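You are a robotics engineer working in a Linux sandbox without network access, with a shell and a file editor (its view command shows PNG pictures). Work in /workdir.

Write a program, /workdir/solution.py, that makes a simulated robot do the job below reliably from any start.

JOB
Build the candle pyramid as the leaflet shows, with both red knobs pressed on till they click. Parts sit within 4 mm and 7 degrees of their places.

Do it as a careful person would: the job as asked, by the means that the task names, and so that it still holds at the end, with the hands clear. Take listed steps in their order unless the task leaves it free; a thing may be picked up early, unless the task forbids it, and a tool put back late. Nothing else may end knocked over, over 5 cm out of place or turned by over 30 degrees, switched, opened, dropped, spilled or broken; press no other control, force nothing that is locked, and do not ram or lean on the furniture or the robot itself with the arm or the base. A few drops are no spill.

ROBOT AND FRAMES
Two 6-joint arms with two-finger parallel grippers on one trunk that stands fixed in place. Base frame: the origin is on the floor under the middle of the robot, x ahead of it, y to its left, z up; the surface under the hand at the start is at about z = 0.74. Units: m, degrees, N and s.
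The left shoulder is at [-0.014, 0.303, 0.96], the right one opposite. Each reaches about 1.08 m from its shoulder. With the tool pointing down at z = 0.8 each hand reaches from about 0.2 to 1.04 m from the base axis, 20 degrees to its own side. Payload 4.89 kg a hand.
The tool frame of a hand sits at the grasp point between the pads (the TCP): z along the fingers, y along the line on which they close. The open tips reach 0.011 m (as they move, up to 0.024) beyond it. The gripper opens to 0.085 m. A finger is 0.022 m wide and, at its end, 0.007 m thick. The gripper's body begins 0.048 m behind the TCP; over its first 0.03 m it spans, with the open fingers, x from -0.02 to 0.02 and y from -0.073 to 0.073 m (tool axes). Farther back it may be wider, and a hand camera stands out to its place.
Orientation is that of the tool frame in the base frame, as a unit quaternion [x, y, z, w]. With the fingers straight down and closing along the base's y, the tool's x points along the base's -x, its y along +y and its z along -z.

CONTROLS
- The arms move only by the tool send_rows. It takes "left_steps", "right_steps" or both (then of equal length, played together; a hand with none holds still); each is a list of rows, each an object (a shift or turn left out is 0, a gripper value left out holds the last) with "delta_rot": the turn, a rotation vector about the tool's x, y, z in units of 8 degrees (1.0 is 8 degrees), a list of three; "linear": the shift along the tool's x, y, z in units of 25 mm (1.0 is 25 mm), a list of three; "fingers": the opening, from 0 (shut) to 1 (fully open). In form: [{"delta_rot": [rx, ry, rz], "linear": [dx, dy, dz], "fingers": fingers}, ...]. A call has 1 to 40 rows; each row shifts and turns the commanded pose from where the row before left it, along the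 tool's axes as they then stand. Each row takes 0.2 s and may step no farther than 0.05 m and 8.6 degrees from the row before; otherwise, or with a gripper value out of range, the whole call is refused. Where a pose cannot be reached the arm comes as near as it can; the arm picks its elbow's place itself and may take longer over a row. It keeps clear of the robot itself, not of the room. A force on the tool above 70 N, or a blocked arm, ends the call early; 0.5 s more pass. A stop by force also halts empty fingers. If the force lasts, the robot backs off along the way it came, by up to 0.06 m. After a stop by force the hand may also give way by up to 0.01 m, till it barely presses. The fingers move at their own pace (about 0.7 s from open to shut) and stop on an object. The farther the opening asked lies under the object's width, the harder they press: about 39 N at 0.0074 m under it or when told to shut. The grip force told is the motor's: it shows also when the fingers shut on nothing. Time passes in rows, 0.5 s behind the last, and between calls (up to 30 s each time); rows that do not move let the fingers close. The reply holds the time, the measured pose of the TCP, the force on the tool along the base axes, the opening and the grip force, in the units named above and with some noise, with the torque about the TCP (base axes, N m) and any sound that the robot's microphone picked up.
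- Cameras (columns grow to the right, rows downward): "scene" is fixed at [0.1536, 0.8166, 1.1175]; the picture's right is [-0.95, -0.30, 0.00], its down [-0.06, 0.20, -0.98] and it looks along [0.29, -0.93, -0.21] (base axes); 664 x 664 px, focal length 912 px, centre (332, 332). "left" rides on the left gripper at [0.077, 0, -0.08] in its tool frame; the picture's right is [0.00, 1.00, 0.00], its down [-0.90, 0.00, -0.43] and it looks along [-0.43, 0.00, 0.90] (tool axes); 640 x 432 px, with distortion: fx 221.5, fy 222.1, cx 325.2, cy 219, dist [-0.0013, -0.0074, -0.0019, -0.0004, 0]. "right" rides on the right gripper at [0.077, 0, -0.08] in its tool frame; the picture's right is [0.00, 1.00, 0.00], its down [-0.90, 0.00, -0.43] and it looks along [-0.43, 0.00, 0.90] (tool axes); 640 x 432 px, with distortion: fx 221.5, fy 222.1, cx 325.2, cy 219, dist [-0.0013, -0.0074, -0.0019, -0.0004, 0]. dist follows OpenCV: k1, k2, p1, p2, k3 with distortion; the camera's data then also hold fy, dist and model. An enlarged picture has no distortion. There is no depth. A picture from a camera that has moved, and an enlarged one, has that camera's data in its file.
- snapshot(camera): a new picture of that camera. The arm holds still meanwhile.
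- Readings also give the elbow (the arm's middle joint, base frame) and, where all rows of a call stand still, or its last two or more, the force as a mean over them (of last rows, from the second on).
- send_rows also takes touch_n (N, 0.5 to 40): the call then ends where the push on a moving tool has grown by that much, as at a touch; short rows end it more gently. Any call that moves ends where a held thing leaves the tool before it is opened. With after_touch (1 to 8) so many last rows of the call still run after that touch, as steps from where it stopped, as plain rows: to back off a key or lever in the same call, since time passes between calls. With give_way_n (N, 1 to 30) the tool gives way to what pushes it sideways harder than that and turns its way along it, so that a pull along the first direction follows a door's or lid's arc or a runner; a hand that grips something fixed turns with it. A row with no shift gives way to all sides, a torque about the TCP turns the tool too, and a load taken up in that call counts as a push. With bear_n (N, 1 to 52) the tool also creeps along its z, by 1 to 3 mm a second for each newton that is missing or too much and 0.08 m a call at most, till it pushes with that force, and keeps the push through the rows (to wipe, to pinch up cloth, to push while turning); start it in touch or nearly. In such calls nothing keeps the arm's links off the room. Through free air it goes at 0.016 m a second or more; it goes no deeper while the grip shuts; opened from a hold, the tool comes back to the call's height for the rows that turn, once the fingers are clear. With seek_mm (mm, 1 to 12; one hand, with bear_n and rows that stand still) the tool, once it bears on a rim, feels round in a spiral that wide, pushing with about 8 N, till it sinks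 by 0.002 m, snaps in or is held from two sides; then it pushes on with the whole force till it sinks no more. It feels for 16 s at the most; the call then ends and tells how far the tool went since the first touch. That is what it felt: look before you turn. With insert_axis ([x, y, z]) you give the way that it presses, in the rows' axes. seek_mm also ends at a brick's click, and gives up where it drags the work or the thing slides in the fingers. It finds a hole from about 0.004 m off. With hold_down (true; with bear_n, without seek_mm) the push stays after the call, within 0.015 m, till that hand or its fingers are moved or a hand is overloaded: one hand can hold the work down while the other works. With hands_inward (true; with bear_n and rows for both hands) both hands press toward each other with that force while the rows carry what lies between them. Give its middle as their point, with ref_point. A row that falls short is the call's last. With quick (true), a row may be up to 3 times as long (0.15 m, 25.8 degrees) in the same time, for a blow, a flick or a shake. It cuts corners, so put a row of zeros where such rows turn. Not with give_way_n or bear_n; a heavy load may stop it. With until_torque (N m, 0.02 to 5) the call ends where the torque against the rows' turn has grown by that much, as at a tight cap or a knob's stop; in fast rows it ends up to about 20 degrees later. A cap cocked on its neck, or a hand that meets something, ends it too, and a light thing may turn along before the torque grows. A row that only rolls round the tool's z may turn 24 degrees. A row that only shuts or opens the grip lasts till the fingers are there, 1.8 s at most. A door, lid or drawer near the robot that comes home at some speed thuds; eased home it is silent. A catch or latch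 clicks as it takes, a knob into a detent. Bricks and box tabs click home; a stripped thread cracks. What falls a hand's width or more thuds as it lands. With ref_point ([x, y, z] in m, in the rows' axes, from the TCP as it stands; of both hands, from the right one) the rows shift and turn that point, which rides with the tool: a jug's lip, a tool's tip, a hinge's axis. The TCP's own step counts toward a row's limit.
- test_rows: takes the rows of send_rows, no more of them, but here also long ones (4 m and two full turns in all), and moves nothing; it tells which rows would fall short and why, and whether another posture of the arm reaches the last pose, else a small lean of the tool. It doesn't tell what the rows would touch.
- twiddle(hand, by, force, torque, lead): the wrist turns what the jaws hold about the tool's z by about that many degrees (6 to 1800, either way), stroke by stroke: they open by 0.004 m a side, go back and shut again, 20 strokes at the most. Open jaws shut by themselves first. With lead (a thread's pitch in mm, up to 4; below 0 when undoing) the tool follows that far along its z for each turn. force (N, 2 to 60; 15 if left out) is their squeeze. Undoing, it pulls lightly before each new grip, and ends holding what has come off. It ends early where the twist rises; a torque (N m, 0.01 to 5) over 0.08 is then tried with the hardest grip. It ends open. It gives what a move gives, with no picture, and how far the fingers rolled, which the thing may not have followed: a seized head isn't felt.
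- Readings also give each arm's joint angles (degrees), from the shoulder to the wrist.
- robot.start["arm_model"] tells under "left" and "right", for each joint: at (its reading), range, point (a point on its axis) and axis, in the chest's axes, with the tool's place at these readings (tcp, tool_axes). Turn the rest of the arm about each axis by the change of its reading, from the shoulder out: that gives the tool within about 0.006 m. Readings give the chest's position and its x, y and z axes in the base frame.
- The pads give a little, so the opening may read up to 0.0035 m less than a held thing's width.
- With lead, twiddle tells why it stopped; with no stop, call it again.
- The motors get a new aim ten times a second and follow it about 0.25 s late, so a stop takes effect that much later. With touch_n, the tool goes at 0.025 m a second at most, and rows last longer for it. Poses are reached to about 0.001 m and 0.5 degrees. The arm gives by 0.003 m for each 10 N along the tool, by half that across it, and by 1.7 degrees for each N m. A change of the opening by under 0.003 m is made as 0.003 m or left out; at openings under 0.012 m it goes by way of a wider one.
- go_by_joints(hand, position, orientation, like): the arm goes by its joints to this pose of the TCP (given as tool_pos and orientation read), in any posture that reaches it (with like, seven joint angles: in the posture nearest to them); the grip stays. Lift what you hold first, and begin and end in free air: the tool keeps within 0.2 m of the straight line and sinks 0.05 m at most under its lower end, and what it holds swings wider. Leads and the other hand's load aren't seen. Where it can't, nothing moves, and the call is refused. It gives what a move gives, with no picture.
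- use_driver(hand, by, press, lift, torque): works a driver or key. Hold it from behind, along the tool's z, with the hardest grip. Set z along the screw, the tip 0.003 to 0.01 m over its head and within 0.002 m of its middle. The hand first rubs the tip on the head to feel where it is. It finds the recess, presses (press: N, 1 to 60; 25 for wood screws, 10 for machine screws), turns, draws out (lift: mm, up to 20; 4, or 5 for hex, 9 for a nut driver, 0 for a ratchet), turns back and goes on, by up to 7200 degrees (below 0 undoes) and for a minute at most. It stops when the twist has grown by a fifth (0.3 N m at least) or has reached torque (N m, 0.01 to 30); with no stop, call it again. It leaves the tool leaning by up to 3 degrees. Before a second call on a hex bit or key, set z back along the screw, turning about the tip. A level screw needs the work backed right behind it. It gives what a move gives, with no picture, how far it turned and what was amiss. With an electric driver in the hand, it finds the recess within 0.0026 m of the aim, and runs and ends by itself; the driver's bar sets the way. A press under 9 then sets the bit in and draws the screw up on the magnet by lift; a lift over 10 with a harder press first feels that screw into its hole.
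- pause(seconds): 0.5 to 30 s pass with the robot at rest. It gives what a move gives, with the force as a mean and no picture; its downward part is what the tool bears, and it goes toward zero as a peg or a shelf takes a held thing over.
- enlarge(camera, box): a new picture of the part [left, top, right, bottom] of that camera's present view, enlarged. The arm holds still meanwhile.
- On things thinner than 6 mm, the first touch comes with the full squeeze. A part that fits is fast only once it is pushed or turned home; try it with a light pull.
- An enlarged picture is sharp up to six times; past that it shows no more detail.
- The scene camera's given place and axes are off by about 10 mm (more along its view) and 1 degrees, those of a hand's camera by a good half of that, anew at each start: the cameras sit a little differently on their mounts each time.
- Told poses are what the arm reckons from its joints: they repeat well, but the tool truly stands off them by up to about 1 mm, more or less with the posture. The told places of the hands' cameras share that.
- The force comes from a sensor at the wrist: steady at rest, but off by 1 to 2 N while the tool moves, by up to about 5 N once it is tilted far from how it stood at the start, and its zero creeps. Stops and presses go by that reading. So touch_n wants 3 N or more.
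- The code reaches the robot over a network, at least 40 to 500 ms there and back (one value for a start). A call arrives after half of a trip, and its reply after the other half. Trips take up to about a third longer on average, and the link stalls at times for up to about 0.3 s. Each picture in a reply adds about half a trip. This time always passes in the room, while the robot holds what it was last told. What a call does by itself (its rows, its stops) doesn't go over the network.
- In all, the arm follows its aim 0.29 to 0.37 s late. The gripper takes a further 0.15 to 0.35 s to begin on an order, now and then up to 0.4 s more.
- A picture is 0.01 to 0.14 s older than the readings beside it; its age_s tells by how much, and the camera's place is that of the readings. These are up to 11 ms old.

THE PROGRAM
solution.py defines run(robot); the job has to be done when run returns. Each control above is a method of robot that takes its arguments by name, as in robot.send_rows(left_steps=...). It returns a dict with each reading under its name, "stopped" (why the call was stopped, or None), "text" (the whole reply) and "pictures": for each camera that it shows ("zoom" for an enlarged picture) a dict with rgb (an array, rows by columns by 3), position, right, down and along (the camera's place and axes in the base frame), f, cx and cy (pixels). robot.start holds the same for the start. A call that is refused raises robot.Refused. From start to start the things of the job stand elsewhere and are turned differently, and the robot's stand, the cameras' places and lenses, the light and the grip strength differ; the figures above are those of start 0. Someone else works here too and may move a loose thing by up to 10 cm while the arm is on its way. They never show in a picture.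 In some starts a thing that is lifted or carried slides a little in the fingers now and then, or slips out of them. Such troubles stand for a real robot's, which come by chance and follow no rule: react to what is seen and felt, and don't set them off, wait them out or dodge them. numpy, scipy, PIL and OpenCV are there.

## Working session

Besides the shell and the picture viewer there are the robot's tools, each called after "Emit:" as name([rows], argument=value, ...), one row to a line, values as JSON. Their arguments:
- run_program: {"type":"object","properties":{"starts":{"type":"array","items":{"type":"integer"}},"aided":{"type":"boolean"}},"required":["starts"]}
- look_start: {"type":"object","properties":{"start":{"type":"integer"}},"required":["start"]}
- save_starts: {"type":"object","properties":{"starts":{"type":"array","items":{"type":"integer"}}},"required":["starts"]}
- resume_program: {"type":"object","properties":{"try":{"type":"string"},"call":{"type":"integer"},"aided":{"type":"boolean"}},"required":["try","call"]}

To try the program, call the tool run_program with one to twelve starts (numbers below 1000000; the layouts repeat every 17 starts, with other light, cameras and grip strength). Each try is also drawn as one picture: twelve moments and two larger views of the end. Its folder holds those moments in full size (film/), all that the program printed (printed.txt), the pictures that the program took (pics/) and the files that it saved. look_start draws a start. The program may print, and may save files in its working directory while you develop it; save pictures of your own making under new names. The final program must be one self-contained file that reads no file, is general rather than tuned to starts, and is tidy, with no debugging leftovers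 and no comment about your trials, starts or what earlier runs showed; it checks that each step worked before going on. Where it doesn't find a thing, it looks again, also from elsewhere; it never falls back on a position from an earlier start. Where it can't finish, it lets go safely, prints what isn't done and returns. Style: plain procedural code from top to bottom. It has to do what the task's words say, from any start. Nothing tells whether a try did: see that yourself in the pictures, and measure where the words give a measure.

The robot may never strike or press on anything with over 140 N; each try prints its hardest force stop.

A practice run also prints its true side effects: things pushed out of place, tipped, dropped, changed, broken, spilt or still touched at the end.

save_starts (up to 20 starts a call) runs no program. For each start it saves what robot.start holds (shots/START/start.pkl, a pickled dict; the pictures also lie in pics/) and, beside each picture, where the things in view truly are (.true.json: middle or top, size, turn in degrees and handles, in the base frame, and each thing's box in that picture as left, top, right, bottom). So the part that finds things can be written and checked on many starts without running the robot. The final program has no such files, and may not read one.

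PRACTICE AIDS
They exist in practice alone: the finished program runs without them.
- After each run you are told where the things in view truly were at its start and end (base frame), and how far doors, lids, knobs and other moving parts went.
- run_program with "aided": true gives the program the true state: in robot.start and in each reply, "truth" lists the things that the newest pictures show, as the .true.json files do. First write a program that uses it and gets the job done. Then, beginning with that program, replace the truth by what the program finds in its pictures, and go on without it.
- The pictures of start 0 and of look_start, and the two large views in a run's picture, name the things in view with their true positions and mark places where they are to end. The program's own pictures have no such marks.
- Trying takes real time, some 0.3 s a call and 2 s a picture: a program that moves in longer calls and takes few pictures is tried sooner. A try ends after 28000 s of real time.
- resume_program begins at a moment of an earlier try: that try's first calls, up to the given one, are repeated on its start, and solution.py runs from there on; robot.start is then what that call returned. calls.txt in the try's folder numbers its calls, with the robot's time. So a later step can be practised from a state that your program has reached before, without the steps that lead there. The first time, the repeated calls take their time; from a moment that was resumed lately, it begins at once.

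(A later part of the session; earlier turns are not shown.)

```bash
cd /workdir/dev && cat a_head.py c_arm.py e_find.py
```

```text
"""Build the candle pyramid: turntable, figures, candles, pillars, spindle, beam, knobs, vane wheel.

Poses are 4 x 4 matrices in the base frame, in metres; shapes are given in millimetres. A part's
frame lies in the middle of its lower end, with z along its axis.
"""
import functools
import itertools

import cv2
import numpy as np
from scipy import ndimage
from scipy.optimize import least_squares
from scipy.spatial import cKDTree
from scipy.spatial.distance import cdist
from scipy.spatial.transform import Rotation

MM = 0.001
X, Y, Z = np.eye(3)
HANDS = ('left', 'right')
SIDE = {'left': -1, 'right': 1}
TABLE, BOARD, BASE = 0.740, 0.758, 0.760
RED, GREEN, ORANGE, WHITE, BLACK, PALE, BRASS, BARE, EDGE = range(9)

command, reading, shoulder, lens, mount, table_colour, world = {}, {}, {}, {}, {}, {}, {}
parts, failed, mistaken, sounds = [], [], [], []
offsets = {hand: [] for hand in HANDS}


class Trouble(Exception):
    """A step did not work out."""


# ---------------------------------------------------------------- geometry

def unit(v):
    v = np.asarray(v, float)
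    return v / np.maximum(np.linalg.norm(v, axis=-1, keepdims=True), 1e-12)


def turn(axis, degrees):
    x, y, z = unit(axis)
    cross, a = np.array([[0, -z, y], [z, 0, -x], [-y, x, 0]]), np.radians(degrees)
    return np.eye(3) + np.sin(a) * cross + (1 - np.cos(a)) * cross @ cross


def frame(position=(0, 0, 0), axes=np.eye(3)):
    pose = np.eye(4)
    pose[:3, :3], pose[:3, 3] = axes, position
    return pose


def shifted(pose, shift):
    return frame(pose[:3, 3] + shift, pose[:3, :3])


def nudged(pose, step):
    return pose @ frame(step[:3], Rotation.from_rotvec(step[3:]).as_matrix())


def inv(pose):
    return frame(-pose[:3, :3].T @ pose[:3, 3], pose[:3, :3].T)


def carry(pose, points):
    return np.asarray(points, float) @ pose[:3, :3].T + pose[:3, 3]


def heading(v):
    return np.degrees(np.arctan2(v[1], v[0]))


def toward(degrees):
    return np.array([np.cos(np.radians(degrees)), np.sin(np.radians(degrees)), 0])


def wrap(angle, period=360):
    return (angle + period / 2) % period - period / 2


def angle_between(a, b):
    return np.degrees(np.arccos(np.clip(unit(a) @ unit(b), -1, 1)))


def raised(pose, height):
    return shifted(pose, height * Z)


def spun(pose, degrees):
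    return pose @ frame(axes=turn(Z, degrees))


def tilt(pose):
    return angle_between(pose[:3, 2], Z)


def apart(a, b):
    """Distance between two poses, seen from above."""
    return np.linalg.norm((a - b)[:2, 3])


def pointing(yaw, lean=0.0, roll=0.0):
    """Tool axes with the fingers down, leaning toward the heading yaw; the camera is behind them at roll 0."""
    return turn(Z, yaw) @ np.diag([-1.0, 1, -1]) @ turn(Y, -lean) @ turn(Z, roll)


# ---------------------------------------------------------------- the arms

def other(hand):
    return HANDS[hand == 'left']


def posture(hand, pose):
    """The arm's swing and its wrist's pitch, bend and roll at a tool pose, its stretch, and the lower links as balls."""
    side, (x, _, z, tcp) = SIDE[hand], pose[:3].T
    wrist = tcp - 0.242 * z
    out = wrist - shoulder[hand]
    swing = heading(out) - side * np.degrees(np.arcsin(min(1, 0.134 / np.hypot(out[0], out[1]))))
    ahead, across = toward(swing), toward(swing + 90)
    link = unit([z[1] * across[2] - z[2] * across[1], z[2] * across[0], z[0] * across[1] - z[1] * across[0]])
    far, high = (out - 0.1 * link) @ ahead, (out - 0.1 * link)[2]
    stretch = np.hypot(far, high)
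    pitch = np.degrees(np.arctan2(-link[2], link @ ahead))
    roll = side * np.degrees(np.arctan2(pose[:3, 1] @ link, -x @ link))
    angles = np.array([swing, pitch, angle_between(side * z, across), roll])
    slope = np.arctan2(high, far) - np.arccos(np.clip((stretch ** 2 + 0.392 ** 2 - 0.425 ** 2) / (0.784 * stretch), -1, 1))
    joint, forearm = wrist - 0.1 * link, np.cos(slope) * ahead + np.sin(slope) * Z
    centres = [wrist, wrist + 0.03 * link, joint, joint - side * 0.06 * across]
    centres += [joint - side * 0.127 * across - t * forearm for t in (0, 0.08, 0.16, 0.24)]
    return angles, stretch, np.column_stack([centres, np.full(len(centres), 0.058)])


def posture_axes(hand, angles):
    swing, pitch, bend, roll = angles
    return turn(Z, swing) @ turn(Y, pitch) @ turn(X, SIDE[hand] * (90 - bend)) @ pointing(0, 0, SIDE[hand] * roll)


def headroom(centres, radii):
    """How far each ball is from the wall behind the table and from the shelf on that wall."""
    if 'back' not in world:
        return np.ones(len(radii))
    return np.interp(centres[:, 2] + radii, [1.2, 1.34], [0.44, 0.21]) - carry(inv(world['back']), centres)[:, 0] - radii


def reachable(hand, pose, spare=0.0):
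    """Tells whether a tool pose is within the joints' ranges, and clear of the wall and the rest of the robot."""
    (swing, pitch, bend, roll), stretch, links = posture(hand, pose)
    if not (0.16 + spare < stretch < 0.810 - spare and abs(swing) < 80 and abs(pitch) < 80 and 25 < bend < 141 - 300 * spare
            and abs(roll) < 173 - 500 * spare):
        return False
    centres, radii = np.vstack([carry(pose, BULK[:, :3]), links[:4, :3]]), np.r_[BULK[:, 3], links[:4, 3]] + spare
    elbow = links[4, :3] + 0.392 * unit(links[5, :3] - links[4, :3])
    upper = np.linspace(shoulder[hand], elbow, 12) + SIDE[hand] * 0.135 * toward(swing + 90)
    if headroom(np.vstack([centres, links[4:, :3], elbow, upper[-1]]), np.r_[radii, np.full(6, 0.06)]).min() < 0:
        return False
    return ((cdist(centres, upper).min(1) > radii + 0.09).all() and np.hypot(upper[:, 0] + 0.15, upper[:, 1]).min() > 0.18
            and (np.hypot(*np.maximum(centres[:, ::2] - [0.15, 0.76], 0).T) > radii + 0.055).all()
            and np.linalg.norm(centres - shoulder[other(hand)], axis=1).min() > 0.3 and (links[2, :3] - shoulder[hand]) @ toward(swing) > 0.02)


def held(hand):
    return next((part for part in parts if part.get('hand') == hand), None)


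def built(*kinds):
    return [part for part in parts if 'seat' in part and part['kind'] in (kinds or [part['kind']])]


def move_base(pose):
    for part in built():
        part['pose'] = pose @ inv(world['base']) @ part['pose']
    world['base'] = pose


def forget(part):
    parts[:] = [kept for kept in parts if kept is not part]


def note(reply):
    sounds.extend(line for line in reply['text'].splitlines() if line.startswith('heard'))
    if any('thud' in line for line in reply['text'].splitlines() if line.startswith('heard')):
        world['thud'] = True
    for hand in HANDS:
        axes = Rotation.from_quat(reply[hand + '_orientation']).as_matrix()
        reading[hand] = dict(pose=frame(reply[hand + '_tool_pos'], axes), width=reply[hand + '_gripper_width'],
                             squeeze=reply[hand + '_gripper_force'], force=np.array(reply[hand + '_contact_force']))
        if held(hand):
            held(hand)['pose'] = reading[hand]['pose'] @ held(hand)['grip']
    return reply


def within_reach(hand, pose):
    """The pose, drawn toward the shoulder as far as the arm needs."""
    excess = posture(hand, pose)[1] - 0.811
    return shifted(pose, 1.2 * excess * unit((shoulder[hand] - pose[:3, 3]) * [1, 1, 0])) if excess > 0 else pose


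def off_wall(hand, pose):
    """The pose, drawn back from the wall and its shelf as far as the arm needs."""
    pose = within_reach(hand, pose)
    balls = np.vstack([np.column_stack([carry(pose, BULK[:, :3]), BULK[:, 3]]), posture(hand, pose)[2]])
    lack = -headroom(balls[:, :3], balls[:, 3]).min()
    return within_reach(hand, shifted(pose, -lack * world['back'][:3, 0])) if lack > 0 else pose


def route(hand, start, goal, step=0.04):
    """Poses from start to goal, on an arc round the shoulder and with the wrist's joints turning evenly."""
    def coordinates(pose):
        out = pose[:3, 3] - shoulder[hand]
        return np.r_[np.hypot(out[0], out[1]), heading(out), out[2], posture(hand, pose)[0]]
    a, b = coordinates(start), coordinates(goal)
    n = int(np.linalg.norm((goal - start)[:3, 3]) / step) + 1
    while True:
        poses = [frame(shoulder[hand] + c[0] * toward(c[1]) + c[2] * Z, posture_axes(hand, c[3:])) for c in np.linspace(a, b, n + 1)[1:]]
        poses = [within_reach(hand, pose) for pose in poses]
        excess = max(max(np.arccos(min(1, ((p * q)[:3, :3].sum() - 1) / 2)) / np.radians(8.4), np.linalg.norm((p - q)[:3, 3]) / 0.048)
                     for p, q in zip([within_reach(hand, start)] + poses, poses))
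        if excess < 1:
            return poses
        n = max(n + 1, int(n * excess))


def rows_for(hand, poses):
    steps = [inv(last) @ pose for last, pose in zip([command[hand], *poses], poses)]
    return [{'linear': (step[:3, 3] / 0.025).tolist(),
             'delta_rot': (Rotation.from_matrix(step[:3, :3]).as_rotvec(degrees=True) / 8).tolist()} for step in steps]


def test(robot, hand, poses):
    """What the robot says to taking the arm through these poses."""
    stride = len(poses) // 40 + 1
    reply = robot.test_rows(**{hand + '_steps': rows_for(hand, poses[::-stride][::-1])})
    if 'fall short' in reply['text']: log('   test', reply['text'], poses[-1][:3, 3], posture(hand, poses[-1])[:2])
    return reply['text']


def send(robot, hand, poses, width=None, rest=0, **options):
    """Runs the tool through the poses, then through so many rows of rest; tells whether a touch ended it."""
    poses = (poses or [command[hand]]) + (poses or [command[hand]])[-1:] * rest
    for first in range(0, len(poses), 40):
        rows = rows_for(hand, poses[first:first + 40])
        if width is not None and not first:
            rows[0]['fingers'] = min(1.0, width / 0.085)
        reply = note(robot.send_rows(**{hand + '_steps': rows}, **options))
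        goal, part = poses[first + len(rows) - 1], held(hand)
        astray = 'short' in reply['text'] or not options and np.linalg.norm((goal - reading[hand]['pose'])[:3, 3]) > 0.01
        command[hand] = reading[hand]['pose'] if reply['stopped'] or astray else goal
        if astray: log('   astray', (goal - reading[hand]['pose'])[:3, 3] / MM, reply['stopped'])
        if part and (reading[hand]['width'] < 0.003 or 'left the tool' in reply['text']):
            log('   lost', reply['stopped'], reading[hand]['width'], part['pose'][:3, 3], sounds)
            forget(part)
            raise Trouble(f"the {part['kind']} slipped out of the fingers")
        if reply['stopped'] and options:
            return True
        if reply['stopped'] or astray:
            raise Trouble(f"the {hand} arm did not get there: {reply['stopped']}")
    return False


def go(robot, hand, goal, step=0.04, **options):
    return send(robot, hand, route(hand, command[hand], goal, step), **options)


def settle(robot, hand, goal):
    """Brings the tool to a pose near by, till the readings agree with it."""
    go(robot, hand, goal, step=0.02, rest=2)
    for _ in range(2):
        if apart(goal, reading[hand]['pose']) < 0.5 * MM:
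            break
        command[hand] = shifted(goal, 0.75 * (reading[hand]['pose'] - goal)[:3, 3])
        go(robot, hand, goal, rest=2)


def set_fingers(robot, hand, width):
    send(robot, hand, [], width=width, rest=1)
    return reading[hand]['width']

# ---------------------------------------------------------------- finding things by their colours

CELL = 0.0025


def tints(image):
    """Log brightness, red over green, and green over blue."""
    r, g, b = cv2.split(np.log(image))
    return cv2.merge([(r + g + b) / 3, r - g, g - b])


def learn_table_colour(hand, views):
    """Takes the table's colour in this hand's camera from a ring round the base."""
    ring = carry(world['base'], np.vstack([circle(0, 0, -20, r, 60)[:, :3] for r in (112, 120, 128)]) * MM)
    seen = [sample(tints(view['image']), project(view, ring)[None])[0, in_sight(view, ring)] for view in views]
    table_colour[hand] = np.median(np.vstack(seen), 0)
    for view in views:
        view.pop('colours', None)


def sifted(view, sought=None):
    """A view for finding loose parts: all known ones are left out but the turntable, on which others may lie."""
    known = [part for part in parts if part is not sought and not ('seat' in part and part['kind'] == 'turntable')]
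    return {**{key: value for key, value in view.items() if key != 'colours'}, 'near': depth_map(view, known)}


def colours(view):
    """For each pixel how much it is of each of the colours and near an edge, and last whether nothing known hides it."""
    if 'colours' not in view:
        tint = tints(view['image'])
        light, red, yellow = cv2.split(tint - table_colour[view['hand']])
        slope = np.hypot(*(np.linalg.norm(cv2.Sobel(tint, -1, *way, ksize=5) * [1, 2, 1.5], axis=2) for way in ((1, 0), (0, 1)))) / 128

        def over(value, low, high):
            return np.clip((value - low) / (high - low), 0, 1)
        free = np.uint8(view['near'] > 1)
        if 'leaflet' in world:
            sheet = carry(world['leaflet'], SKIN['leaflet'])
            sheet = project(view, sheet[carry(inv(view['camera']), sheet)[:, 2] > 0.02]) / 4
            if len(sheet):
                cv2.fillConvexPoly(free, cv2.convexHull(np.int32(sheet)), 0)
        free = cv2.erode(free, np.ones((3, 3), np.uint8))
        free = cv2.resize(free, None, fx=4, fy=4)[:light.shape[0], :light.shape[1]]
        layers = [over(red - yellow, 0.2, 0.5) * over(red, 0.25, 0.45),
                  over(red, -0.15, -0.35) * over(yellow, -0.2, -0.05),
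                  over(red, 0.08, 0.15) * over(yellow, 0.08, 0.17) * over(red - yellow, 0.3, 0.15),
                  over(red + yellow, -0.04, -0.12) * over(red, -0.25, -0.15) * over(light, -0.75, -0.45),
                  over(light, -0.6, -1.0) * over(abs(red + 0.08), 0.3, 0.2) * over(yellow, 0.05, -0.05),
                  over(yellow, 0.04, 0.1) * over(red, 0.15, 0.1) * over(red, -0.1, -0.02) * over(yellow, 0.45, 0.35),
                  over(yellow - red, 0.3, 0.5) * over(red, -0.15, -0.05),
                  over(abs(red), 0.07, 0.04) * over(abs(yellow), 0.08, 0.05) * over(abs(light), 0.9, 0.6),
                  cv2.dilate(over(slope, 0.022, 0.05), np.ones((5, 5), np.uint8)), np.ones_like(red)]
        view['colours'] = cv2.merge([np.float32(layer * free) for layer in layers])
    return view['colours']


def atlas(views, centre, half):
    """A square of the table, on which level slices through the views are drawn as they are needed."""
    return dict(views=views, corner=np.subtract(centre[:2], half), size=int(2 * half / CELL), slices={})


def level_slice(chart, z):
    """The colours that the views show, on average, at each point of the chart at this height."""
    level = round(z / 0.004)
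    if level not in chart['slices']:
        total = np.zeros((chart['size'], chart['size'], 10), np.float32)
        for view in chart['views']:
            back = inv(view['camera'])
            lens = np.array([[view['f'], 0, view['centre'][0]], [0, view['f'], view['centre'][1]], [0, 0, 1]])
< truncated lines 346-403 >
...."""
    def contrast(x, y):
        rim = [brightness(views, pose, [(x + dx, y + dy)], 19) for dx, dy, _ in regular(5, 8, 0)]
        return 1 - brightness(views, pose, [(x, y)], 19) / min(rim) if np.isfinite(rim).sum() > 3 else 0
    return max(contrast(x, y) for x, y in NICHES)


def find_base(views):
    """The base's pose as these views show it, or None."""
    chart = atlas(views, [0.6, 0], 0.6)
    rim = regular(8, 82, 0, 22.5)
    rough = marks(rim + regular(4, 62, 0, 90), ORANGE, 1) + marks(regular(16, 118, -20), ORANGE, -1)
    score, pose = match(chart, rough, [frame(BASE * Z)])[0]
    if score < 0.25:
        return None
    cups = [(x + dx, y + dy, 1) for x, y in CUPS for dx, dy, _ in regular(4, 11, 0)]
    pattern = marks(cups, BRASS, 1) + marks([(0, 72, 0), (0, -72, 0), (82, 0, 0), (-82, 0, 0)], ORANGE, 0.3)
    score, pose = match(atlas(views, pose[:3, 3], 0.12), pattern, [frame(BASE * Z, turn(Z, a)) for a in range(0, 90, 3)])[0]
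    off = heading(pose[:3, 0]) - heading(world.get('base', pose)[:3, 0])
    starts = [spun(pose, wrap(off, 90) - off)] if built('turntable') else [spun(pose, wrap(off + a, 180) - off) for a in (0, 90)]
    shifts = np.outer((0, -0.011, 0.011) if len(views) == 1 else 0, unit(pose[:3, 3] - views[0]['camera'][:3, 3]))
    fits = [[fit(dict(kind='base', pose=shifted(start, shift)), views, (3, 3, 3, 0.3, 0.3, 1.5)) for shift in shifts] for start in starts]
    pose, share = min(map(best_fit, fits), key=lambda result: brightness(views, result[0], POSTS, 0))
    log('  find base', score, share, pose[:3, 3], heading(pose[:3, 0]))
    return pose if share > 0.3 else None


def find_boards(views):
    """Finds the two peg boards. They stand side by side along the wall, which tells where that is."""
    chart = atlas(views, world['base'][:3, 3], 0.55)
    for kind, (a, b) in PLATE.items():
        pattern = marks(lines(rectangle(a - 8, b - 8, 0), 6), PALE, 1) + marks(lines(rectangle(a + 10, b + 10, -10), 6), PALE, -1)
        score, pose = match(chart, pattern, [frame(BOARD * Z, turn(Z, a)) for a in range(0, 180, 3)])[0]
        pose, share = fit(dict(kind=kind, pose=pose), views, (3, 3, 0, 0, 0, 1.5))
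        log(kind, score, share)
        if score > 0.3 and share > 0.4:
            world[kind] = pose
    if all(kind in world for kind in PLATE):
        a, b = (world[kind][:3, 3] for kind in PLATE)
        world['back'] = frame((a + b) / 2, turn(Z, heading(a + b) + wrap(heading(a - b) + 90 - heading(a + b), 180)))


def find_leaflet(views):
    """Finds the leaflet, which stands before the wall; its printed parts are left out of all later searches."""
    middle, up, across = world['base'][:3, 3], unit(LEAFLET[3] - LEAFLET[0]), np.linspace(-190, 190, 7)
    rim = [y * Y + 10 * up for y in across] + [y * Y + h * up for y in (-195, 195) for h in (50, 90, 130)]
    beside = [(-14, y, 0) for y in across] + [y * Y + h * up for y in (-228, 228) for h in (10, 50, 90)]
    ahead = heading(world['back'][:3, 0] if 'back' in world else middle)
    attitudes = [frame(TABLE * Z, turn(Z, ahead + a)) for a in range(-45, 46, 3)]
    score, pose = match(atlas(views, middle, 0.55), marks(rim, WHITE, 1) + marks(beside, WHITE, -1), attitudes)[0]
    log('leaflet', score)
    if score > 0.5:
        world['leaflet'] = fit(dict(kind='leaflet', pose=pose), views, (4, 4, 0, 0, 1, 1.5))[0]
    for view in views:
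        view.pop('colours', None)


def spine(*heights):
    return [z * Z for z in heights]


def rings(radius, *heights):
    return [point for z in heights for point in regular(4 if radius < 30 else 12, radius, z, 45)]


COUNT = {'turntable': 1, 'beam': 1, 'candle': 4, 'knob': 2, 'wheel': 1, 'spindle': 1, 'pillar': 2, 'tree': 1, 'snowman': 1}
SUNK = {'turntable': 10, 'candle': 11, 'pillar': 10, 'spindle': 11, 'tree': 7, 'snowman': 7}
FIGURES = ('tree', 'snowman')
PERIOD = {'turntable': 180, 'beam': 180, 'wheel': 36}
RESTS = {'tree': [(99, 15), (60, 20)], 'snowman': [(99, 15), (60, 20)], 'candle': [(90, 10)], 'pillar': [(90, 5)],
         'spindle': [(90, 3)], 'turntable': [(13, 45)], 'beam': [(0, 4)], 'knob': [(0, 360)], 'wheel': [(0, 360)]}
PATTERN = {
    'turntable': marks(rings(42, 19), WHITE, 0.7) + marks(spine(25, 32), ORANGE, 0.3) + marks(rings(62, 19), WHITE, -0.7),
    'beam': marks([(x, y, 9) for x in (-80, -50, -20, 20, 50, 80) for y in (-7, 7)], GREEN, 1)
    + marks([(x, y, 6) for x in (-70, 0, 70) for y in (-22, 22)] + [(-95, 0, 6), (95, 0, 6)], GREEN, -1),
    'wheel': marks(rings(6, 20, 28, 36), ORANGE, 0.7) + marks(rings(60, 10), PALE, 0.3) + marks(rings(32, 15) + spine(70, 80, 90), ORANGE, -0.7),
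    'candle': marks(rings(3, 16, 30, 42, 54), RED, 1) + marks(rings(16, 20, 45), RED, -0.7),
    'knob': marks(rings(7, 6, 14), RED, 1) + marks(rings(20, 9), RED, -0.5) + marks(spine(44, 52), RED, -0.7),
    'pillar': marks(rings(5, 20, 45, 65, 85, 105), ORANGE, 1) + marks(rings(19, 30, 70, 100), ORANGE, -1),
    'spindle': marks(spine(*range(16, 140, 12)), ORANGE, 1) + marks(rings(10, 30, 70, 110), ORANGE, -1),
    'tree': marks(rings(7, 17) + rings(4, 31) + spine(38, 44), GREEN, 0.75) + marks(spine(4, 8), ORANGE, 0.25)
    + marks(rings(21, 18) + rings(15, 44) + spine(-4, 2, 64), GREEN, -0.5),
    'snowman': marks(rings(6, 17) + spine(24, 37), WHITE, 0.6) + marks(spine(47, 50), BLACK, 0.25) + marks(spine(3, 5), ORANGE, 0.15)
    + marks(rings(21, 18) + rings(17, 38) + spine(-4, 50, 62), WHITE, -0.7)}

# A rod that lies on the base has its colour, so it is told by its edges too.
FALLEN = {kind: marks(spine(*heights), ORANGE, 0.5) + marks([(0, y, z) for z in heights for y in (-radius, radius)], EDGE, 0.7)
          + marks([(0, y, z) for z in heights for y in calm], EDGE, -0.45)
          for kind, radius, calm, heights in (('pillar', 9, (-17, 0, 17), range(14, 110, 9)), ('spindle', 3, (-11, 11), range(6, 140, 9)))}


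def resting(kind, slant, ground):
    """A part's pose when its axis is so far off the vertical, its middle over the origin and its lowest point on the ground."""
    pose = frame(axes=turn(Y, slant)) @ frame(-middle_of(kind))
    return raised(pose, ground - carry(pose, SKIN[kind])[:, 2].min())


def attitudes_of(kind):
    """The ways in which a part usually stands or lies, each with the height of the ground."""
    found = [(frame((BOARD - SUNK[kind] * MM) * Z), BOARD)] if kind in SUNK else []
    for ground, (slant, step) in itertools.product((TABLE, BOARD), RESTS[kind]):
        pose = resting(kind, slant, ground)
        found += [(frame(axes=turn(Z, a)) @ pose, ground) for a in range(0, 360, step)]
    return found


def middle_of(kind):
    return SKIN[kind][:, 2].max() / 2 * Z


def sway(kind, slack):
    """The turn about its middle that moves a part's ends by one and a half times the slack (mm)."""
    return np.degrees(1.5 * slack * MM / np.linalg.norm(SKIN[kind] - middle_of(kind), axis=1).max())


def loose_part(kind, pose):
    """A record of a part; its floor is the height under which it is hidden in a hole."""
    return dict(kind=kind, pose=pose, floor=(pose[2, 3] + SUNK[kind] * MM) * (tilt(pose) < 8) if kind in SUNK else 0)


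def slabs():
    return [dict(kind=kind, pose=world[kind]) for kind in ('base', *PLATE) if kind in world]


def table_top(chart):
    """The cells of the chart that are on the table: the outline round all bare wood that adjoins the slabs."""
    wood = cv2.morphologyEx(np.uint8(level_slice(chart, TABLE)[BARE] > 150), cv2.MORPH_OPEN, disc(0.008))
    labels = cv2.connectedComponents(wood | covered(chart, slabs(), 0.025))[1]
    cells = np.argwhere(np.isin(labels, labels[covered(chart, slabs())]))
    top = cv2.dilate(cv2.fillConvexPoly(0 * wood, cv2.convexHull(np.int32(cells[:, ::-1])), 1), disc(0.01)) > 0
    spots = chart['corner'] + CELL * np.argwhere(top)
    top[top] = headroom(np.column_stack([spots, np.full(len(spots), TABLE)]), np.zeros(len(spots))) > 0
    return top


def round_cloth(chart, margin):
    """The cells of the chart on or near a patch of green that is too wide for a part."""
    green = np.uint8(level_slice(chart, TABLE + 0.008)[GREEN] > 130) & ~covered(chart, parts, 0.003)
    return cv2.dilate(cv2.morphologyEx(green, cv2.MORPH_OPEN, disc(0.018)), disc(margin))


def find_loose(chart, kind, count):
    """Up to so many parts of a kind, at places that no known part takes up."""
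    taken = [part for part in parts if not part.get('hand') and ('seat' not in part or kind in ('wheel', 'pillar', 'spindle'))]
    free, high = table_top(chart) & ~covered(chart, taken, 0.005), covered(chart, slabs())
    if kind in ('wheel', 'pillar', 'spindle'):
        free &= ~covered(chart, slabs()[:1])
    trust = free * 0.6 ** sum((covered(chart, [part]) for part in mistaken if part['kind'] == kind), round_cloth(chart, 0.04) * 0.8)
    masks = {TABLE: trust * ~high, BOARD: trust * cv2.dilate(np.uint8(high), disc(0.005))}
    attitudes, grounds = zip(*attitudes_of(kind))
    found = match(chart, PATTERN[kind], attitudes, [masks[ground] for ground in grounds], count + 2)
    log('  found', kind, [(round(score, 2), carry(pose, middle_of(kind)).round(3).tolist(), round(tilt(pose))) for score, pose in found])
    found = [(score, loose_part(kind, pose)) for score, pose in found if score > 0.22]
    if len(found) > count > 0 and found[count][0] > found[count - 1][0] - 0.15:
        found.sort(key=lambda result: -result[0] - refit(result[1], chart['views'], 3)[1])
        log('  ranked', [round(score, 2) for score, _ in found])
    return [part for _, part in found[:count]]


def find_cloth(chart):
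    """Points all through the room that a green cloth may take up."""
    region, points = round_cloth(chart, 0.025) & ~covered(chart, parts, 0.003), []
    for z in np.arange(TABLE + 0.004, 0.88, 0.008):
        layers = level_slice(chart, z).astype(int)
        cells = 2 * np.argwhere((region & (layers[GREEN] > 60) & (layers[GREEN] + layers[WHITE] > 170))[::2, ::2])
        points.append(np.column_stack([chart['corner'] + CELL * cells, np.full(len(cells), z)]))
    return np.vstack(points)


def refit(part, views, slack):
    """A part's pose from views of it, and the share of its outline found; it may be some slack (mm) off."""
    kind, lean, spin = part['kind'], sway(part['kind'], slack), 4 * (part['kind'] in PERIOD)

    def fitted(start):
        thing = dict(part, pose=start)
        free = fit(thing, views, (slack, slack, slack, lean, lean, spin), start @ frame(middle_of(kind)))
        level = fit(thing, views, (slack, slack, 0.7, 1, 1, spin)) if tilt(start) < 8 else free
        return level if level[1] > free[1] - 0.08 else free
    (pose, share), starts = fitted(part['pose']), []
    if kind == 'wheel':
        starts = [spun(part['pose'], a) for a in (9, 18, -9)]
    elif kind in ('candle', 'pillar', 'spindle') and tilt(pose) > 20 and share > 0.3:
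        ends = pose, pose @ frame(2 * middle_of(kind), turn(X, 180))
        starts = [end @ frame(shift * MM * Z) for end in ends[:1 if kind == 'spindle' else 2] for shift in range(-24, 25, 8)]
    elif kind == 'turntable' and len(built(*FIGURES)) < 2:
        clear, angle = max((hollowness(views, spun(pose, a)), a) for a in range(-90, 90, 2))
        log('   holes', clear, angle)
        if clear > 0.3:
            return fitted(spun(pose, angle))
    return best_fit([(pose, share), *map(fitted, starts)])


def find_near(part, views, reach=0.035):
    """Searches close views for a part in any attitude; gives a new record of it and the share of its outline found."""
    kind, step = part['kind'], min(15, int(2 * sway(part['kind'], 4)))
    size = np.linalg.norm(SKIN[kind] - middle_of(kind), axis=1).max()
    chart = atlas([sifted(view, part) for view in views], carry(part['pose'], middle_of(kind)), size + reach)
    groups = [[pose for pose, _ in attitudes_of(kind) if (tilt(pose) < 1) == upright] for upright in (True, False)]
    for slant in range(0, 45 if kind in PERIOD else 91 if kind in FALLEN else 181, step):
        poses = [resting(kind, slant, TABLE + height) for height in np.arange(0.002, 0.17 if kind in PERIOD and built('pillar') else 0.06, 0.008)]
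        groups.append([frame(axes=turn(Z, a)) @ pose for pose in poses for a in range(0, 360, step // 2 if kind in FALLEN else step)])
    found = [result for group in groups if group for result in
             (match(chart, FALLEN[kind], group, count=2) if kind in FALLEN and tilt(group[0]) > 35 else match(chart, PATTERN[kind], group))]
    poses = [pose for score, pose in found if score > max(0.15, 0.75 * max(result[0] for result in found))]
    if kind == 'knob' and poses:
        middle = np.median([carry(pose, middle_of(kind)) for pose in poses], 0)
        poses += [frame(middle, turn(Z, a) @ turn(Y, slant)) @ frame(-middle_of(kind)) for slant in (54, 85, 116, 157) for a in range(0, 360, 24)]
    fits = [refit(loose_part(kind, pose), views, 3) for pose in poses]
    shown = [np.mean([in_sight(view, carry(pose, SKIN[kind][::9])) for view in views]) for pose, _ in fits]
    fits = [(pose, share * min(1, seen / 0.4)) for (pose, share), seen in zip(fits, shown)]
    log('   near', round(max(r[0] for r in found), 2), sorted([(round(float(s), 2), round(tilt(p))) for p, s in fits])[::-1][:5])
    pose, share = best_fit([(part['pose'], 0), *fits])
    return loose_part(kind, pose), share


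def find_stray(kind, views):
    """A part of this kind that has fallen onto the base, or None."""
    part, share = find_near(loose_part(kind, world['base']), views, 0.1)
    log('  stray', kind, share, part['pose'][:3, 3], tilt(part['pose']))
    return part if share > 0.55 and all(apart(part['pose'], known['pose']) > 0.01 for known in mistaken) else None


def find_all(views, close):
    """Takes stock of the furnishings and of all parts that are not yet built in, from views of the table and of the base."""
    if 'leaflet' not in world:
        find_leaflet(views)
    find_boards(views)
    chart = atlas(views, world['base'][:3, 3], 0.55)
    for kind, count in COUNT.items():
        found, share = find_loose(chart, kind, count - len(built(kind))), 1
        for part in found:
            pose, share = refit(part, views, 2.5)
            if kind in FIGURES and share < 0.5:
                part.update(find_near(part, views)[0])
            elif tilt(part['pose']) < 8:
                part['pose'] = pose
        log('  last', kind, share)
        if close and (share < 0.5 or len(found + built(kind)) < count):
            stray = find_stray(kind, close)
            found = found[:count - len(built(kind)) - 1] + [stray] if stray else found
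        parts.extend(found)
    world['cloth'] = find_cloth(chart)
    bare = (level_slice(chart, TABLE)[BARE] > 100) & table_top(chart)
    bare = cv2.morphologyEx(np.uint8(bare | covered(chart, slabs() + parts, 0.02)), cv2.MORPH_CLOSE, disc(0.01))
    world['table'] = chart['corner'] + 4 * CELL * np.argwhere(cv2.erode(bare, disc(0.045), borderValue=0)[::4, ::4])
```

```bash
cd /workdir/dev && cat h_work.py i_hands.py dev.py drop.py
```

```text
# ---------------------------------------------------------------- measuring from close by

def look_round(robot, hand, near, thing, focus, margin=0.012):
    """Two enlarged pictures of these points of a thing, from either side of a tool pose."""
    tree, balls = obstacles(cloth=True), laden_balls(hand, reading[hand]['width'])
    across = unit(near[:3, 1] * [1, 1, 0])
    ahead, views = np.cross(Z, across), []
    for side in (1, -1):
        best = -1, None
        for forth, aside, up in itertools.product((0, 0.05, -0.05, 0.11, -0.11), (0.04, 0.015), (0, 0.04, 0.09)):
            shift = forth * ahead + side * aside * across + up * Z
            tool = within_reach(hand, shifted(near, shift))
            steepness = 90 - angle_between((tool @ CAMERA)[:3, 3] - focus.mean(0), Z)
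            rating = min(steepness, 45) / 60 + 4 * aside - 1.5 * np.linalg.norm(shift)
            if rating + 1 > best[0] and reachable(hand, tool, -0.003) and gaps(hand, tool, balls, tree).min() > 0.008:
                best = max(best, (rating + foreseen(hand, tool, focus, thing), tool), key=lambda option: option[0])
        if best[1] is not None and fly_to_any(robot, hand, best[1:]):
            views.append(look(robot, hand, focus, thing, margin))
    return views


def lookout(hand, part):
    """A tool pose from which the camera has a part before it, with the fingers above all that stands near."""
    middle = carry(part['pose'], middle_of(part['kind']))
    tops = [carry(thing['pose'], SKIN[thing['kind']])[:, 2].max() for thing in parts if apart(thing['pose'], part['pose']) < 0.15]
    yaw, height = heading(middle - shoulder[hand]) - 9 * SIDE[hand], max(tops + [middle[2]]) + 0.045
    poses = [frame([*(middle - (0.03 + 0.003 * lean) * toward(yaw))[:2], height], pointing(yaw, lean)) for lean in (0, 15, 30, -15, 45)]
    return next((pose for pose in poses if reachable(hand, pose, 0.005)), within_reach(hand, poses[2]))


def bare_points(part, low=-1.0):
    """Some points of a part's surface that are not down in a hole, from a height along its axis upward."""
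    points = carry(part['pose'], SKIN[part['kind']][SKIN[part['kind']][:, 2] > low][::5])
    return points[points[:, 2] > part.get('floor', 0)]


def inspect(robot, hand, near, part, slack):
    """Looks at a part from two sides, and round about if it has moved, and updates its pose; tells whether it is there."""
    views = look_round(robot, hand, near, part, bare_points(part), 0.008 + 2 * slack * MM)
    pose, share = refit(part, views, slack)
    found = dict(pose=pose)
    log('  inspect', part['kind'], [v['n'] for v in views], 'share', share, 'moved', (pose - part['pose'])[:3, 3] / MM, 'at', pose[:3, 3], 'tilt', tilt(pose))
    if share < 0.55:
        views = look_round(robot, hand, raised(near, 0.03), part, bare_points(part), 0.045)
        pose, share = best_fit([(pose, share), refit(part, views, slack + 2)])
        found = dict(pose=pose)
        if part['kind'] != 'turntable' or 'seat' not in part:
            found, share = max((found, share), find_near(part, views), key=lambda result: result[1] + 0.12 * (result[0] is found))
        log('  again', part['kind'], [v['n'] for v in views], 'share', share, 'moved', (found['pose'] - part['pose'])[:3, 3] / MM, 'tilt', tilt(found['pose']))
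    if share > 0.4:
        part.update(found)
    return share > 0.4


def measure_base(robot, hand, near, spot):
    base = dict(kind='base', pose=world['base'])
    points = carry(base['pose'], outline('base', 1000 * Z)[:, :3] * MM)
    views = look_round(robot, hand, near, base, points[np.linalg.norm(points - spot, axis=1) < (0.11 if apart(frame(spot), base['pose']) < 0.03 else 0.07)])
    pose, share = fit(base, views, (2, 2, 1, 0.15, 0.15, 1))
    log('  base', [v['n'] for v in views], 'share', share, 'moved', (pose - base['pose'])[:3, 3] / MM, heading(pose[:3, 0]) - heading(base['pose'][:3, 0]), tilt(pose))
    if share < 0.4:
        raise Trouble('the base is not where it was')
    move_base(pose)


def measure_top(robot, hand, near, rod):
    """The middle of the upper end of a pillar or the spindle."""
    top = 2 * middle_of(rod['kind'])
    views = look_round(robot, hand, near, rod, bare_points(rod, top[2] - 0.045))
    lean = 2 if rod['kind'] == 'spindle' else 0.7
    pose, share = fit(rod, views, (1, 1, 0.7, lean, lean, 0))
    log('  top', rod['kind'], [v['n'] for v in views], 'share', share, 'moved', (carry(pose, top) - carry(rod['pose'], top)) / MM, 'tilt', tilt(pose))
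    if share < 0.3:
        raise Trouble(f"the {rod['kind']} is not where it was")
    rod['pose'] = pose
    return carry(pose, top)


def measure_grip(robot, hand, part):
    """Looks how the part lies in the fingers."""
    kind = part['kind']
    views = [look(robot, hand, carry(part['pose'], SKIN[kind]), part)]
    part['pose'] = views[0]['tool'] @ part['grip']
    pads = carry(inv(part['grip']), (finger_reach(part['width']) - 0.009) * Z)
    anchor = spun(part['pose'], heading(part['grip'][1, :3]) - 90) @ frame(pads * Z)
    spin = 1 if kind in ('turntable', 'wheel') else 0.1 if kind == 'beam' else 0
    pose, share = fit(part, views, (0.4, 0.4, 0.7, 0.5, 1, 2 * spin), anchor)
    for slack in ((3, 0.4, 4, 2.5, 6, 7 * spin), (5, 0.5, 9, 3, 14, 12 * spin)):
        loose = fit(part, views, slack, anchor)
        log('   grip', views[0]['n'], share, loose[1])
        if loose[1] > share + 0.04:
            pose, share = loose
        if share > 0.6:
            break
    if share < 0.45 or reading[hand]['width'] < part['width'] - 0.005:
        views = [look(robot, hand, carry(part['pose'], SKIN[kind]), part, 0.035)]
        slides = [frame(axes=turn(Y, angle)) for angle in range(-75, 76, 15)] + [frame(-drop * Z) for drop in (0.012, 0.024, 0.036)]
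        starts = [dict(part, pose=anchor @ slide @ inv(anchor) @ part['pose']) for slide in slides]
        pose, share = best_fit([(pose, share + 0.1)] + [fit(start, views, (5, 0.5, 9, 3, 14, 12 * spin), anchor) for start in starts])
        share -= 0.1 * (share < 0.55)
    log('  grip', views[0]['n'], 'share', share, 'shift', (inv(anchor) @ pose @ inv(part['pose']) @ anchor)[:3, 3] / MM, 'foot', (pose - part['pose'])[:3, 3] / MM, 'turn', Rotation.from_matrix((inv(anchor) @ pose @ inv(part['pose']) @ anchor)[:3, :3]).as_rotvec(degrees=True))
    if share > 0.35:
        part.update(pose=pose, grip=inv(views[0]['tool']) @ pose)
    return share > 0.35


# ---------------------------------------------------------------- taking and placing

def seize(robot, part, plan):
    """Comes down round a part and shuts the fingers on it."""
    hand, kind = plan['hand'], part['kind']
    fly(robot, hand, raised(plan['pick'], plan['rise']), width=plan['width'] + SPREAD)
    touched = go(robot, hand, plan['pick'], step=0.005, rest=1, touch_n=6)
    short = (reading[hand]['pose'] - plan['pick'])[2, 3]
    if touched: log('  down', touched, (reading[hand]['pose'] - plan['pick'])[:3, 3] / MM, reading[hand]['force'])
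    if short < 0.003 or not touched:
        settle(robot, hand, raised(plan['pick'], max(0, short + 0.0005) if touched else 0))
        offset = carry(inv(reading[hand]['pose']), plan['pick'][:3, 3]) * [1, 0, 1]
        width = set_fingers(robot, hand, 0)
        log('  shut', width / MM, reading[hand]['force'], (reading[hand]['pose'] - plan['pick'])[:3, 3] / MM)
        if abs(width - plan['width']) < max(0.003, 0.11 * plan['width']):
            part.update(hand=hand, grip=shifted(plan['grip'], offset), width=plan['width'], turned=plan['turned'], floor=0, came_from=part['pose'])
            return
        set_fingers(robot, hand, plan['width'] + SPREAD)
    raise Trouble(f'the fingers did not get round the {kind}')


def push(hand, idle):
    """How hard the tool presses down; idle is what the force read in free air."""
    return reading[hand]['force'][2] - idle


def hover(robot, part, seat, depth):
    """Holds a part still just over a seat so deep; gives what the upward force reads in free air."""
    hand, goal = part['hand'], seat @ inv(part['grip'])
    go(robot, hand, raised(goal, max(depth + 0.003, (command[hand] - goal)[2, 3])), step=0.02)
    settle(robot, hand, raised(goal, depth + 0.003))
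    return push(hand, 0)


def lower(robot, part, seat, idle):
    """Brings the held part down toward a seat till it touches; tells how far short of it it ended."""
    touched = go(robot, part['hand'], raised(seat @ inv(part['grip']), -0.003), step=0.002, rest=2, touch_n=7)
    log('  lower', (part['pose'] - seat)[:3, 3] / MM, reading[part['hand']]['force'], touched, heard())
    unload(robot, part['hand'], idle)
    return (part['pose'] - seat)[2, 3]


def twist_ends(part, seat, most):
    """How far, up to so many degrees, there is room to turn the held part either way in its seat."""
    hand, tree = part['hand'], obstacles()
    balls = hand_balls(round(reading[hand]['width'], 3))

    def roomy(angle):
        tool = raised(spun(seat, angle) @ inv(part['grip']), 0.002)
        return reachable(hand, tool, -0.003) and gaps(hand, tool, balls, tree).min() > 0.001
    return [next((angle for angle in sign * np.arange(most, 0, -4) if roomy(angle)), 0) for sign in (1, -1)]


def twist(robot, part, seat, start, end):
    """Moves the held part from one height and turn over its seat to another; tells how far short of the seat it ends."""
    poses = [spun(raised(seat, height), angle) @ inv(part['grip']) for height, angle in np.linspace(start, end, 4)[1:]]
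    send(robot, part['hand'], poses, rest=1)
    return (part['pose'] - seat)[2, 3]


def dip(robot, part, seat, depth, idle):
    """Works a figure's peg into its hole till its foot barely touches the turntable, and tells whether it does.

    The turntable tips if it is borne on, and a figure that is jolted or dropped may jump out of its hole.
    """
    hand, ends, step, jams = part['hand'], twist_ends(part, seat, 8), 0.001, 0
    state = (command[hand] @ part['grip'] - seat)[2, 3], 0
    for angle in ends * 14:
        start, state = state, (state[0] - step, angle)
        short = twist(robot, part, seat, start, state)
        touching = push(hand, idle) > 1.8
        twists.append((round(short / MM, 1), round(push(hand, idle), 1), truly()))
        step, jams = 0 if touching else min(short, 0.0006 if abs(short - depth) < 0.002 else 0.0011), jams + touching
        if jams > 3 or short < (0.0015 if touching else 0.0005):
            break
    log('  dip', (part['pose'] - seat)[:3, 3] / MM, ' '.join(':'.join(map(str, t)) for t in twists)); twists.clear()
    for angle in ends * 2 * int(short > 0.0028):
        start, state = state, (state[0] + 0.0012, angle)
        twist(robot, part, seat, start, state)
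    return short <= 0.0028


def twist_in(robot, part, seat, depth, idle):
    """Works the held part down into a snug seat with a twist to and fro, so that it cannot stick and jolt the figures."""
    states = zip(np.arange(depth + 0.003, -0.007, -0.0012), itertools.chain([0], itertools.cycle(twist_ends(part, seat, 12))))
    for start, end in itertools.pairwise(states):
        short = twist(robot, part, seat, start, end)
        twists.append((round(short / MM), round(push(part['hand'], idle))))
        if push(part['hand'], idle) > (13 if 0.0012 < short < depth - 0.0012 else 5):
            break
    log('  twist', (part['pose'] - seat)[:3, 3] / MM, ' '.join(f'{a}:{b}' for a, b in twists), twist_ends(part, seat, 12)); twists.clear()
    unload(robot, part['hand'], idle)


def unload(robot, hand, idle):
    """Draws the tool up slowly till it no longer presses."""
    for _ in range(5):
        if push(hand, idle) < 2.5:
            break
        go(robot, hand, raised(command[hand], push(hand, idle) * 0.0003), step=0.002, rest=2)


def press(robot, hand, way, force):
    """Pushes down a little at a time, till the tool has gone this far, bears with this force or something clicks."""
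    idle, end = push(hand, 0), reading[hand]['pose'][2, 3] - way
    for _ in range(24):
        if push(hand, idle) > force or reading[hand]['pose'][2, 3] + push(hand, idle) * 0.0001 < end or clicked():
            break
        go(robot, hand, raised(command[hand], -0.002), step=0.001, rest=2, touch_n=25)
    log('   pressed', push(hand, idle), (reading[hand]['pose'][2, 3] - end) / MM, reading[hand]['force'][:2], sounds)
    unload(robot, hand, idle)


def clicked():
    return any('snap' in sound or 'click' in sound for sound in sounds)


def insert(robot, part, seat, depth):
    """Puts the held part into a seat, feeling round for the hole if it lands on the rim; tells whether it went in."""
    hand, kind = part['hand'], part['kind']
    on_turntable = kind in FIGURES and apart(seat, world['base']) < 0.05
    ahead = unit(((seat - world['base'])[:3, 3] if on_turntable else np.cross(Z, command[hand][:3, 1])) * [1, 1, 0])
    sounds.clear()
    for forth, aside in ((0, 0), (1.5, 0), (-1.5, 0), (0, 1.5), (0, -1.5), (3, 0), (-3, 0)):
        # The turntable slides away from a peg that comes down on the inner rim of a hole, but tips under one on the outer.
        aim = shifted(seat, ((forth - 0.3 * on_turntable) * ahead + aside * np.cross(ahead, Z)) * MM)
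        idle = hover(robot, part, aim, depth)
        if on_turntable:
            if dip(robot, part, aim, depth, idle):
                return True
        elif kind in ('candle', 'pillar') and depth:
            twist_in(robot, part, aim, depth, idle)
        else:
            short = lower(robot, part, aim, idle)
            if kind in TIGHT and 0.0022 < short < depth - 0.0015:
                press(robot, hand, short, 28)
        if not on_turntable and (part['pose'] - aim)[2, 3] < max(depth - 0.003, 0.003):
            return True
        go(robot, hand, raised(command[hand], 0.006), step=0.002)
        if not measure_grip(robot, hand, part):
            break
    return False


def let_go(robot, part):
    """Opens the fingers and draws them up clear of the part. The tree, which jumps easily, first settles between them."""
    hand = part.pop('hand')
    if part['kind'] == 'tree' and tilt(part['pose']) < 8:
        set_fingers(robot, hand, reading[hand]['width'] + 0.001)
    set_fingers(robot, hand, max(part['width'], reading[hand]['width']) + SPREAD)
    go(robot, hand, within_reach(hand, raised(command[hand], rise_for(part, command[hand]))), step=0.01)


def set_down(robot, part, rests):
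    """Puts the held part down outside the pyramid, in the first of these poses that there is a way to."""
    hand, kind = part['hand'], part['kind']
    for rest in rests:
        depth = SUNK[kind] * MM if kind in SUNK and tilt(rest) < 8 else 0
        if fly_to_any(robot, hand, [within_reach(hand, raised(rest @ inv(part['grip']), depth + 0.025))]):
            break
    else:
        raise Trouble(f'there is no way to put the {kind} down')
    measure_grip(robot, hand, part)
    if not insert(robot, part, rest, depth):
        lower(robot, part, rest, hover(robot, part, rest, depth))
    let_go(robot, part)
    part.update(loose_part(kind, part['pose']), relaid=part.get('relaid', 0) + 1)


def put_back(robot, part):
    """Puts the held part back where it came from, or else on a clear spot of the table."""
    tree, cloth = obstacles(), cKDTree(world['cloth'])
    rests = [part['came_from']] + [spun(rest, a) for rest in resting_places(part) for a in range(0, 360, 30)]
    rests = (rest for rest in rests if placing_risk(part, rest, 0, 0.005, tree, cloth) < np.inf)
    set_down(robot, part, itertools.chain(itertools.islice(rests, 12), [part['came_from']]))


def push_home(robot, hand, part):
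    """Presses on the top of a seated part with the shut finger tips."""
    top, tree, balls = carry(part['pose'], (TIGHT[part['kind']] * MM + 0.008) * Z), obstacles(part), hand_balls(0.0)
    yaw = heading(top - shoulder[hand])
    poses = [frame(top, pointing(yaw, lean, roll)) @ frame(-finger_reach(0) * Z) for lean in (0, 10, 20, 30) for roll in range(-150, 151, 30)]
    poses = [pose for pose in poses if reachable(hand, pose) and gaps(hand, raised(pose, -0.016), balls, tree).min() > 0.002]
    if not poses:
        raise Trouble(f"there is no room to press the {part['kind']} home")
    above = min(poses, key=lambda pose: posture_change(hand, pose) + 10 * angle_between(pose[:3, 2], -Z))
    set_fingers(robot, hand, 0)
    fly(robot, hand, raised(above, 0.02))
    settle(robot, hand, above)
    sounds.clear()
    go(robot, hand, raised(above, -0.012), step=0.002, rest=1, touch_n=5)
    log('   tips', (reading[hand]['pose'] - above)[:3, 3] / MM, sounds)
    press(robot, hand, 0.012, 52 if part['kind'] == 'knob' else 42)
    part.update(pressed=part['pressed'] + 1, clicked=part['clicked'] or clicked())
    go(robot, hand, raised(above, 0.02), step=0.01)
    set_fingers(robot, hand, 0.06)


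def nudge(robot, part):
    """Pushes a part that lies where the fingers cannot get round it a little way into the open."""
    plan = choose_nudge(part)
    if not plan:
        raise Trouble(f"the {part['kind']} cannot be got at")
    hand, first, stroke, shift = plan
    log('nudge', part['kind'], hand, first[:3, 3], first[:3, 2], stroke / MM)
    make_room(robot, hand)
    set_fingers(robot, hand, 0)
    fly(robot, hand, raised(first, 0.04))
    if go(robot, hand, first, step=0.005, rest=1, touch_n=6):
        go(robot, hand, raised(command[hand], 0.002), step=0.002)
    go(robot, hand, shifted(command[hand], stroke), step=0.003, rest=1, touch_n=8)
    log('  nudged', (command[hand] - first)[:3, 3] / MM, reading[hand]['force'])
    part['pose'] = shifted(part['pose'], shift + ((command[hand] - first)[:3, 3] - stroke) * [1, 1, 0])
    go(robot, hand, raised(shifted(command[hand], -0.004 * unit(stroke)), 0.04), step=0.005)


def retreat(robot, hand):
    """Draws a hand straight up out of the work; a load is kept low."""
    command[hand] = reading[hand]['pose']
    if not held(hand) and reading[hand]['width'] > 0.003 and reading[hand]['squeeze'] > 8:
        set_fingers(robot, hand, reading[hand]['width'] + 0.012)
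    above = [raised(command[hand], rise) for rise in np.arange(0.02 if held(hand) else 0.98 - command[hand][2, 3], 0, -0.02)]
    above = [pose for pose in above if apart(off_wall(hand, pose), within_reach(hand, pose)) < 0.005]
    if above:
        go(robot, hand, within_reach(hand, above[0]), step=0.005, touch_n=20)
    if not held(hand) and abs(reading[hand]['width'] - 0.06) > 0.01:
        set_fingers(robot, hand, 0.06)


def free_hand(robot, hand):
    """Takes a hand out of the work, and puts down what it holds."""
    retreat(robot, hand)
    if held(hand):
        put_back(robot, held(hand))
        retreat(robot, hand)

import pickle, time, os, base64, traceback
np.set_printoptions(precision=2, suppress=True, linewidth=200)
T0 = [time.time(), 0.0, 0, 0]
LAST = [None]
twists = []
RESUME = None
LOGF = open('log.txt', 'w')
def heard(): return [l for l in LAST[0]['text'].split('\n') if 'heard' in l]
def log(*a):
    print(f'[{T0[1]:.0f}|{T0[3]}]', *[round(float(x), 2) if isinstance(x, (float, np.floating)) else x for x in a], file=LOGF, flush=True)
_look, _note, _run, _take_stock = look, note, run, take_stock
def note(reply):
    T0[1] = reply['time']; LAST[0] = reply; return _note(reply)
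def look(robot, hand, points=None, thing=None, margin=0.012):
    v = _look(robot, hand, points, thing, margin); T0[2] += 1; v['n'] = T0[2]
    d = {k: x for k, x in v.items() if k != 'image'}
    d.update(world={k: x for k, x in world.items() if k not in ('cloth', 'table')}, parts=[dict(p) for p in parts], table=dict(table_colour), time=T0[1], thing=thing and dict(thing), mounts=dict(mount))
    cv2.imwrite(f'v{T0[2]:03d}.png', robot.last['pictures']['zoom']['rgb'][:, :, ::-1]); pickle.dump(d, open(f'v{T0[2]:03d}.pkl', 'wb'))
    return v
STATE = ('command', 'reading', 'shoulder', 'lens', 'mount', 'table_colour', 'world', 'parts', 'failed', 'mistaken', 'offsets')
STOP = 99
class Done(Exception): pass
def checkpoint():
    if len(built()) >= STOP: raise Done
    pickle.dump(({k: globals()[k] for k in STATE}, T0), open(f'state{T0[3]}.pkl', 'wb'))
def take_stock(robot, attempt):
    if RESUME is None or attempt: return _take_stock(robot, attempt)
    S, t = min((pickle.loads(base64.b64decode(r)) for r in RESUME), key=lambda s: abs(s[1][1] - robot.start['time']) + 1000 * np.abs(s[0]['reading']['left']['pose'][:3, 3] - robot.start['left_tool_pos']).sum() + 1000 * np.abs(s[0]['reading']['right']['pose'][:3, 3] - robot.start['right_tool_pos']).sum()); T0[1:] = t[1:]
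    for k in S:
        if isinstance(S[k], dict): globals()[k].update(S[k])
        else: globals()[k][:] = S[k]
    for p in parts:
        if 'seat' in p: p['seat'] = next(s for s in SEATS if s[0] == p['seat'][0] and s[2][:2] == p['seat'][2][:2]); p.setdefault('clicked', False); p.setdefault('pressed', 0); p.setdefault('righted', 0)
    world['calibrated'] = list(HANDS)
_wake = wake
def wake(robot):
    if RESUME is None: _wake(robot)
class Counted:
    def __init__(s, r): s.r, s.start, s.Refused = r, r.start, r.Refused
    def __getattr__(s, name):
        def call(**k):
            s.last = getattr(s.r, name)(**k); T0[3] += 1; return s.last
        return call
def run(robot):
    try: _run(Counted(robot))
    except Done: log('STOPPED')
    except Exception: log('CRASH', traceback.format_exc()); raise
    finally: log('real', time.time() - T0[0])
def truly(name='turnt', key='tilt'):
    t = [t for t in LAST[0].get('truth', []) if name in t['name']]
    return t[0].get(key) if t else ''

_look2, LOOKS, PLAN = look, {}, []
def look(robot, hand, points=None, thing=None, margin=0.012):
    part = held(hand)
    if not LOOKS and part:
        LOOKS[0] = 1; PLAN[:] = DROPS[min(DROPS, key=lambda k: np.linalg.norm(world['base'][:2, 3] - k))]
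        log('PLAN', PLAN)
    if part and apart(part['pose'], world['base']) < 0.2:
        key = (part['kind'], len(built(part['kind'])))
        LOOKS[key] = LOOKS.get(key, 0) + 1
        if (*key, LOOKS[key]) in PLAN:
            log('DROP', key, (inv(world['base']) @ part['pose'])[:3, 3] / MM)
            set_fingers(robot, hand, reading[hand]['width'] + 0.012)
            set_fingers(robot, hand, 0)
    return _look2(robot, hand, points, thing, margin)
```

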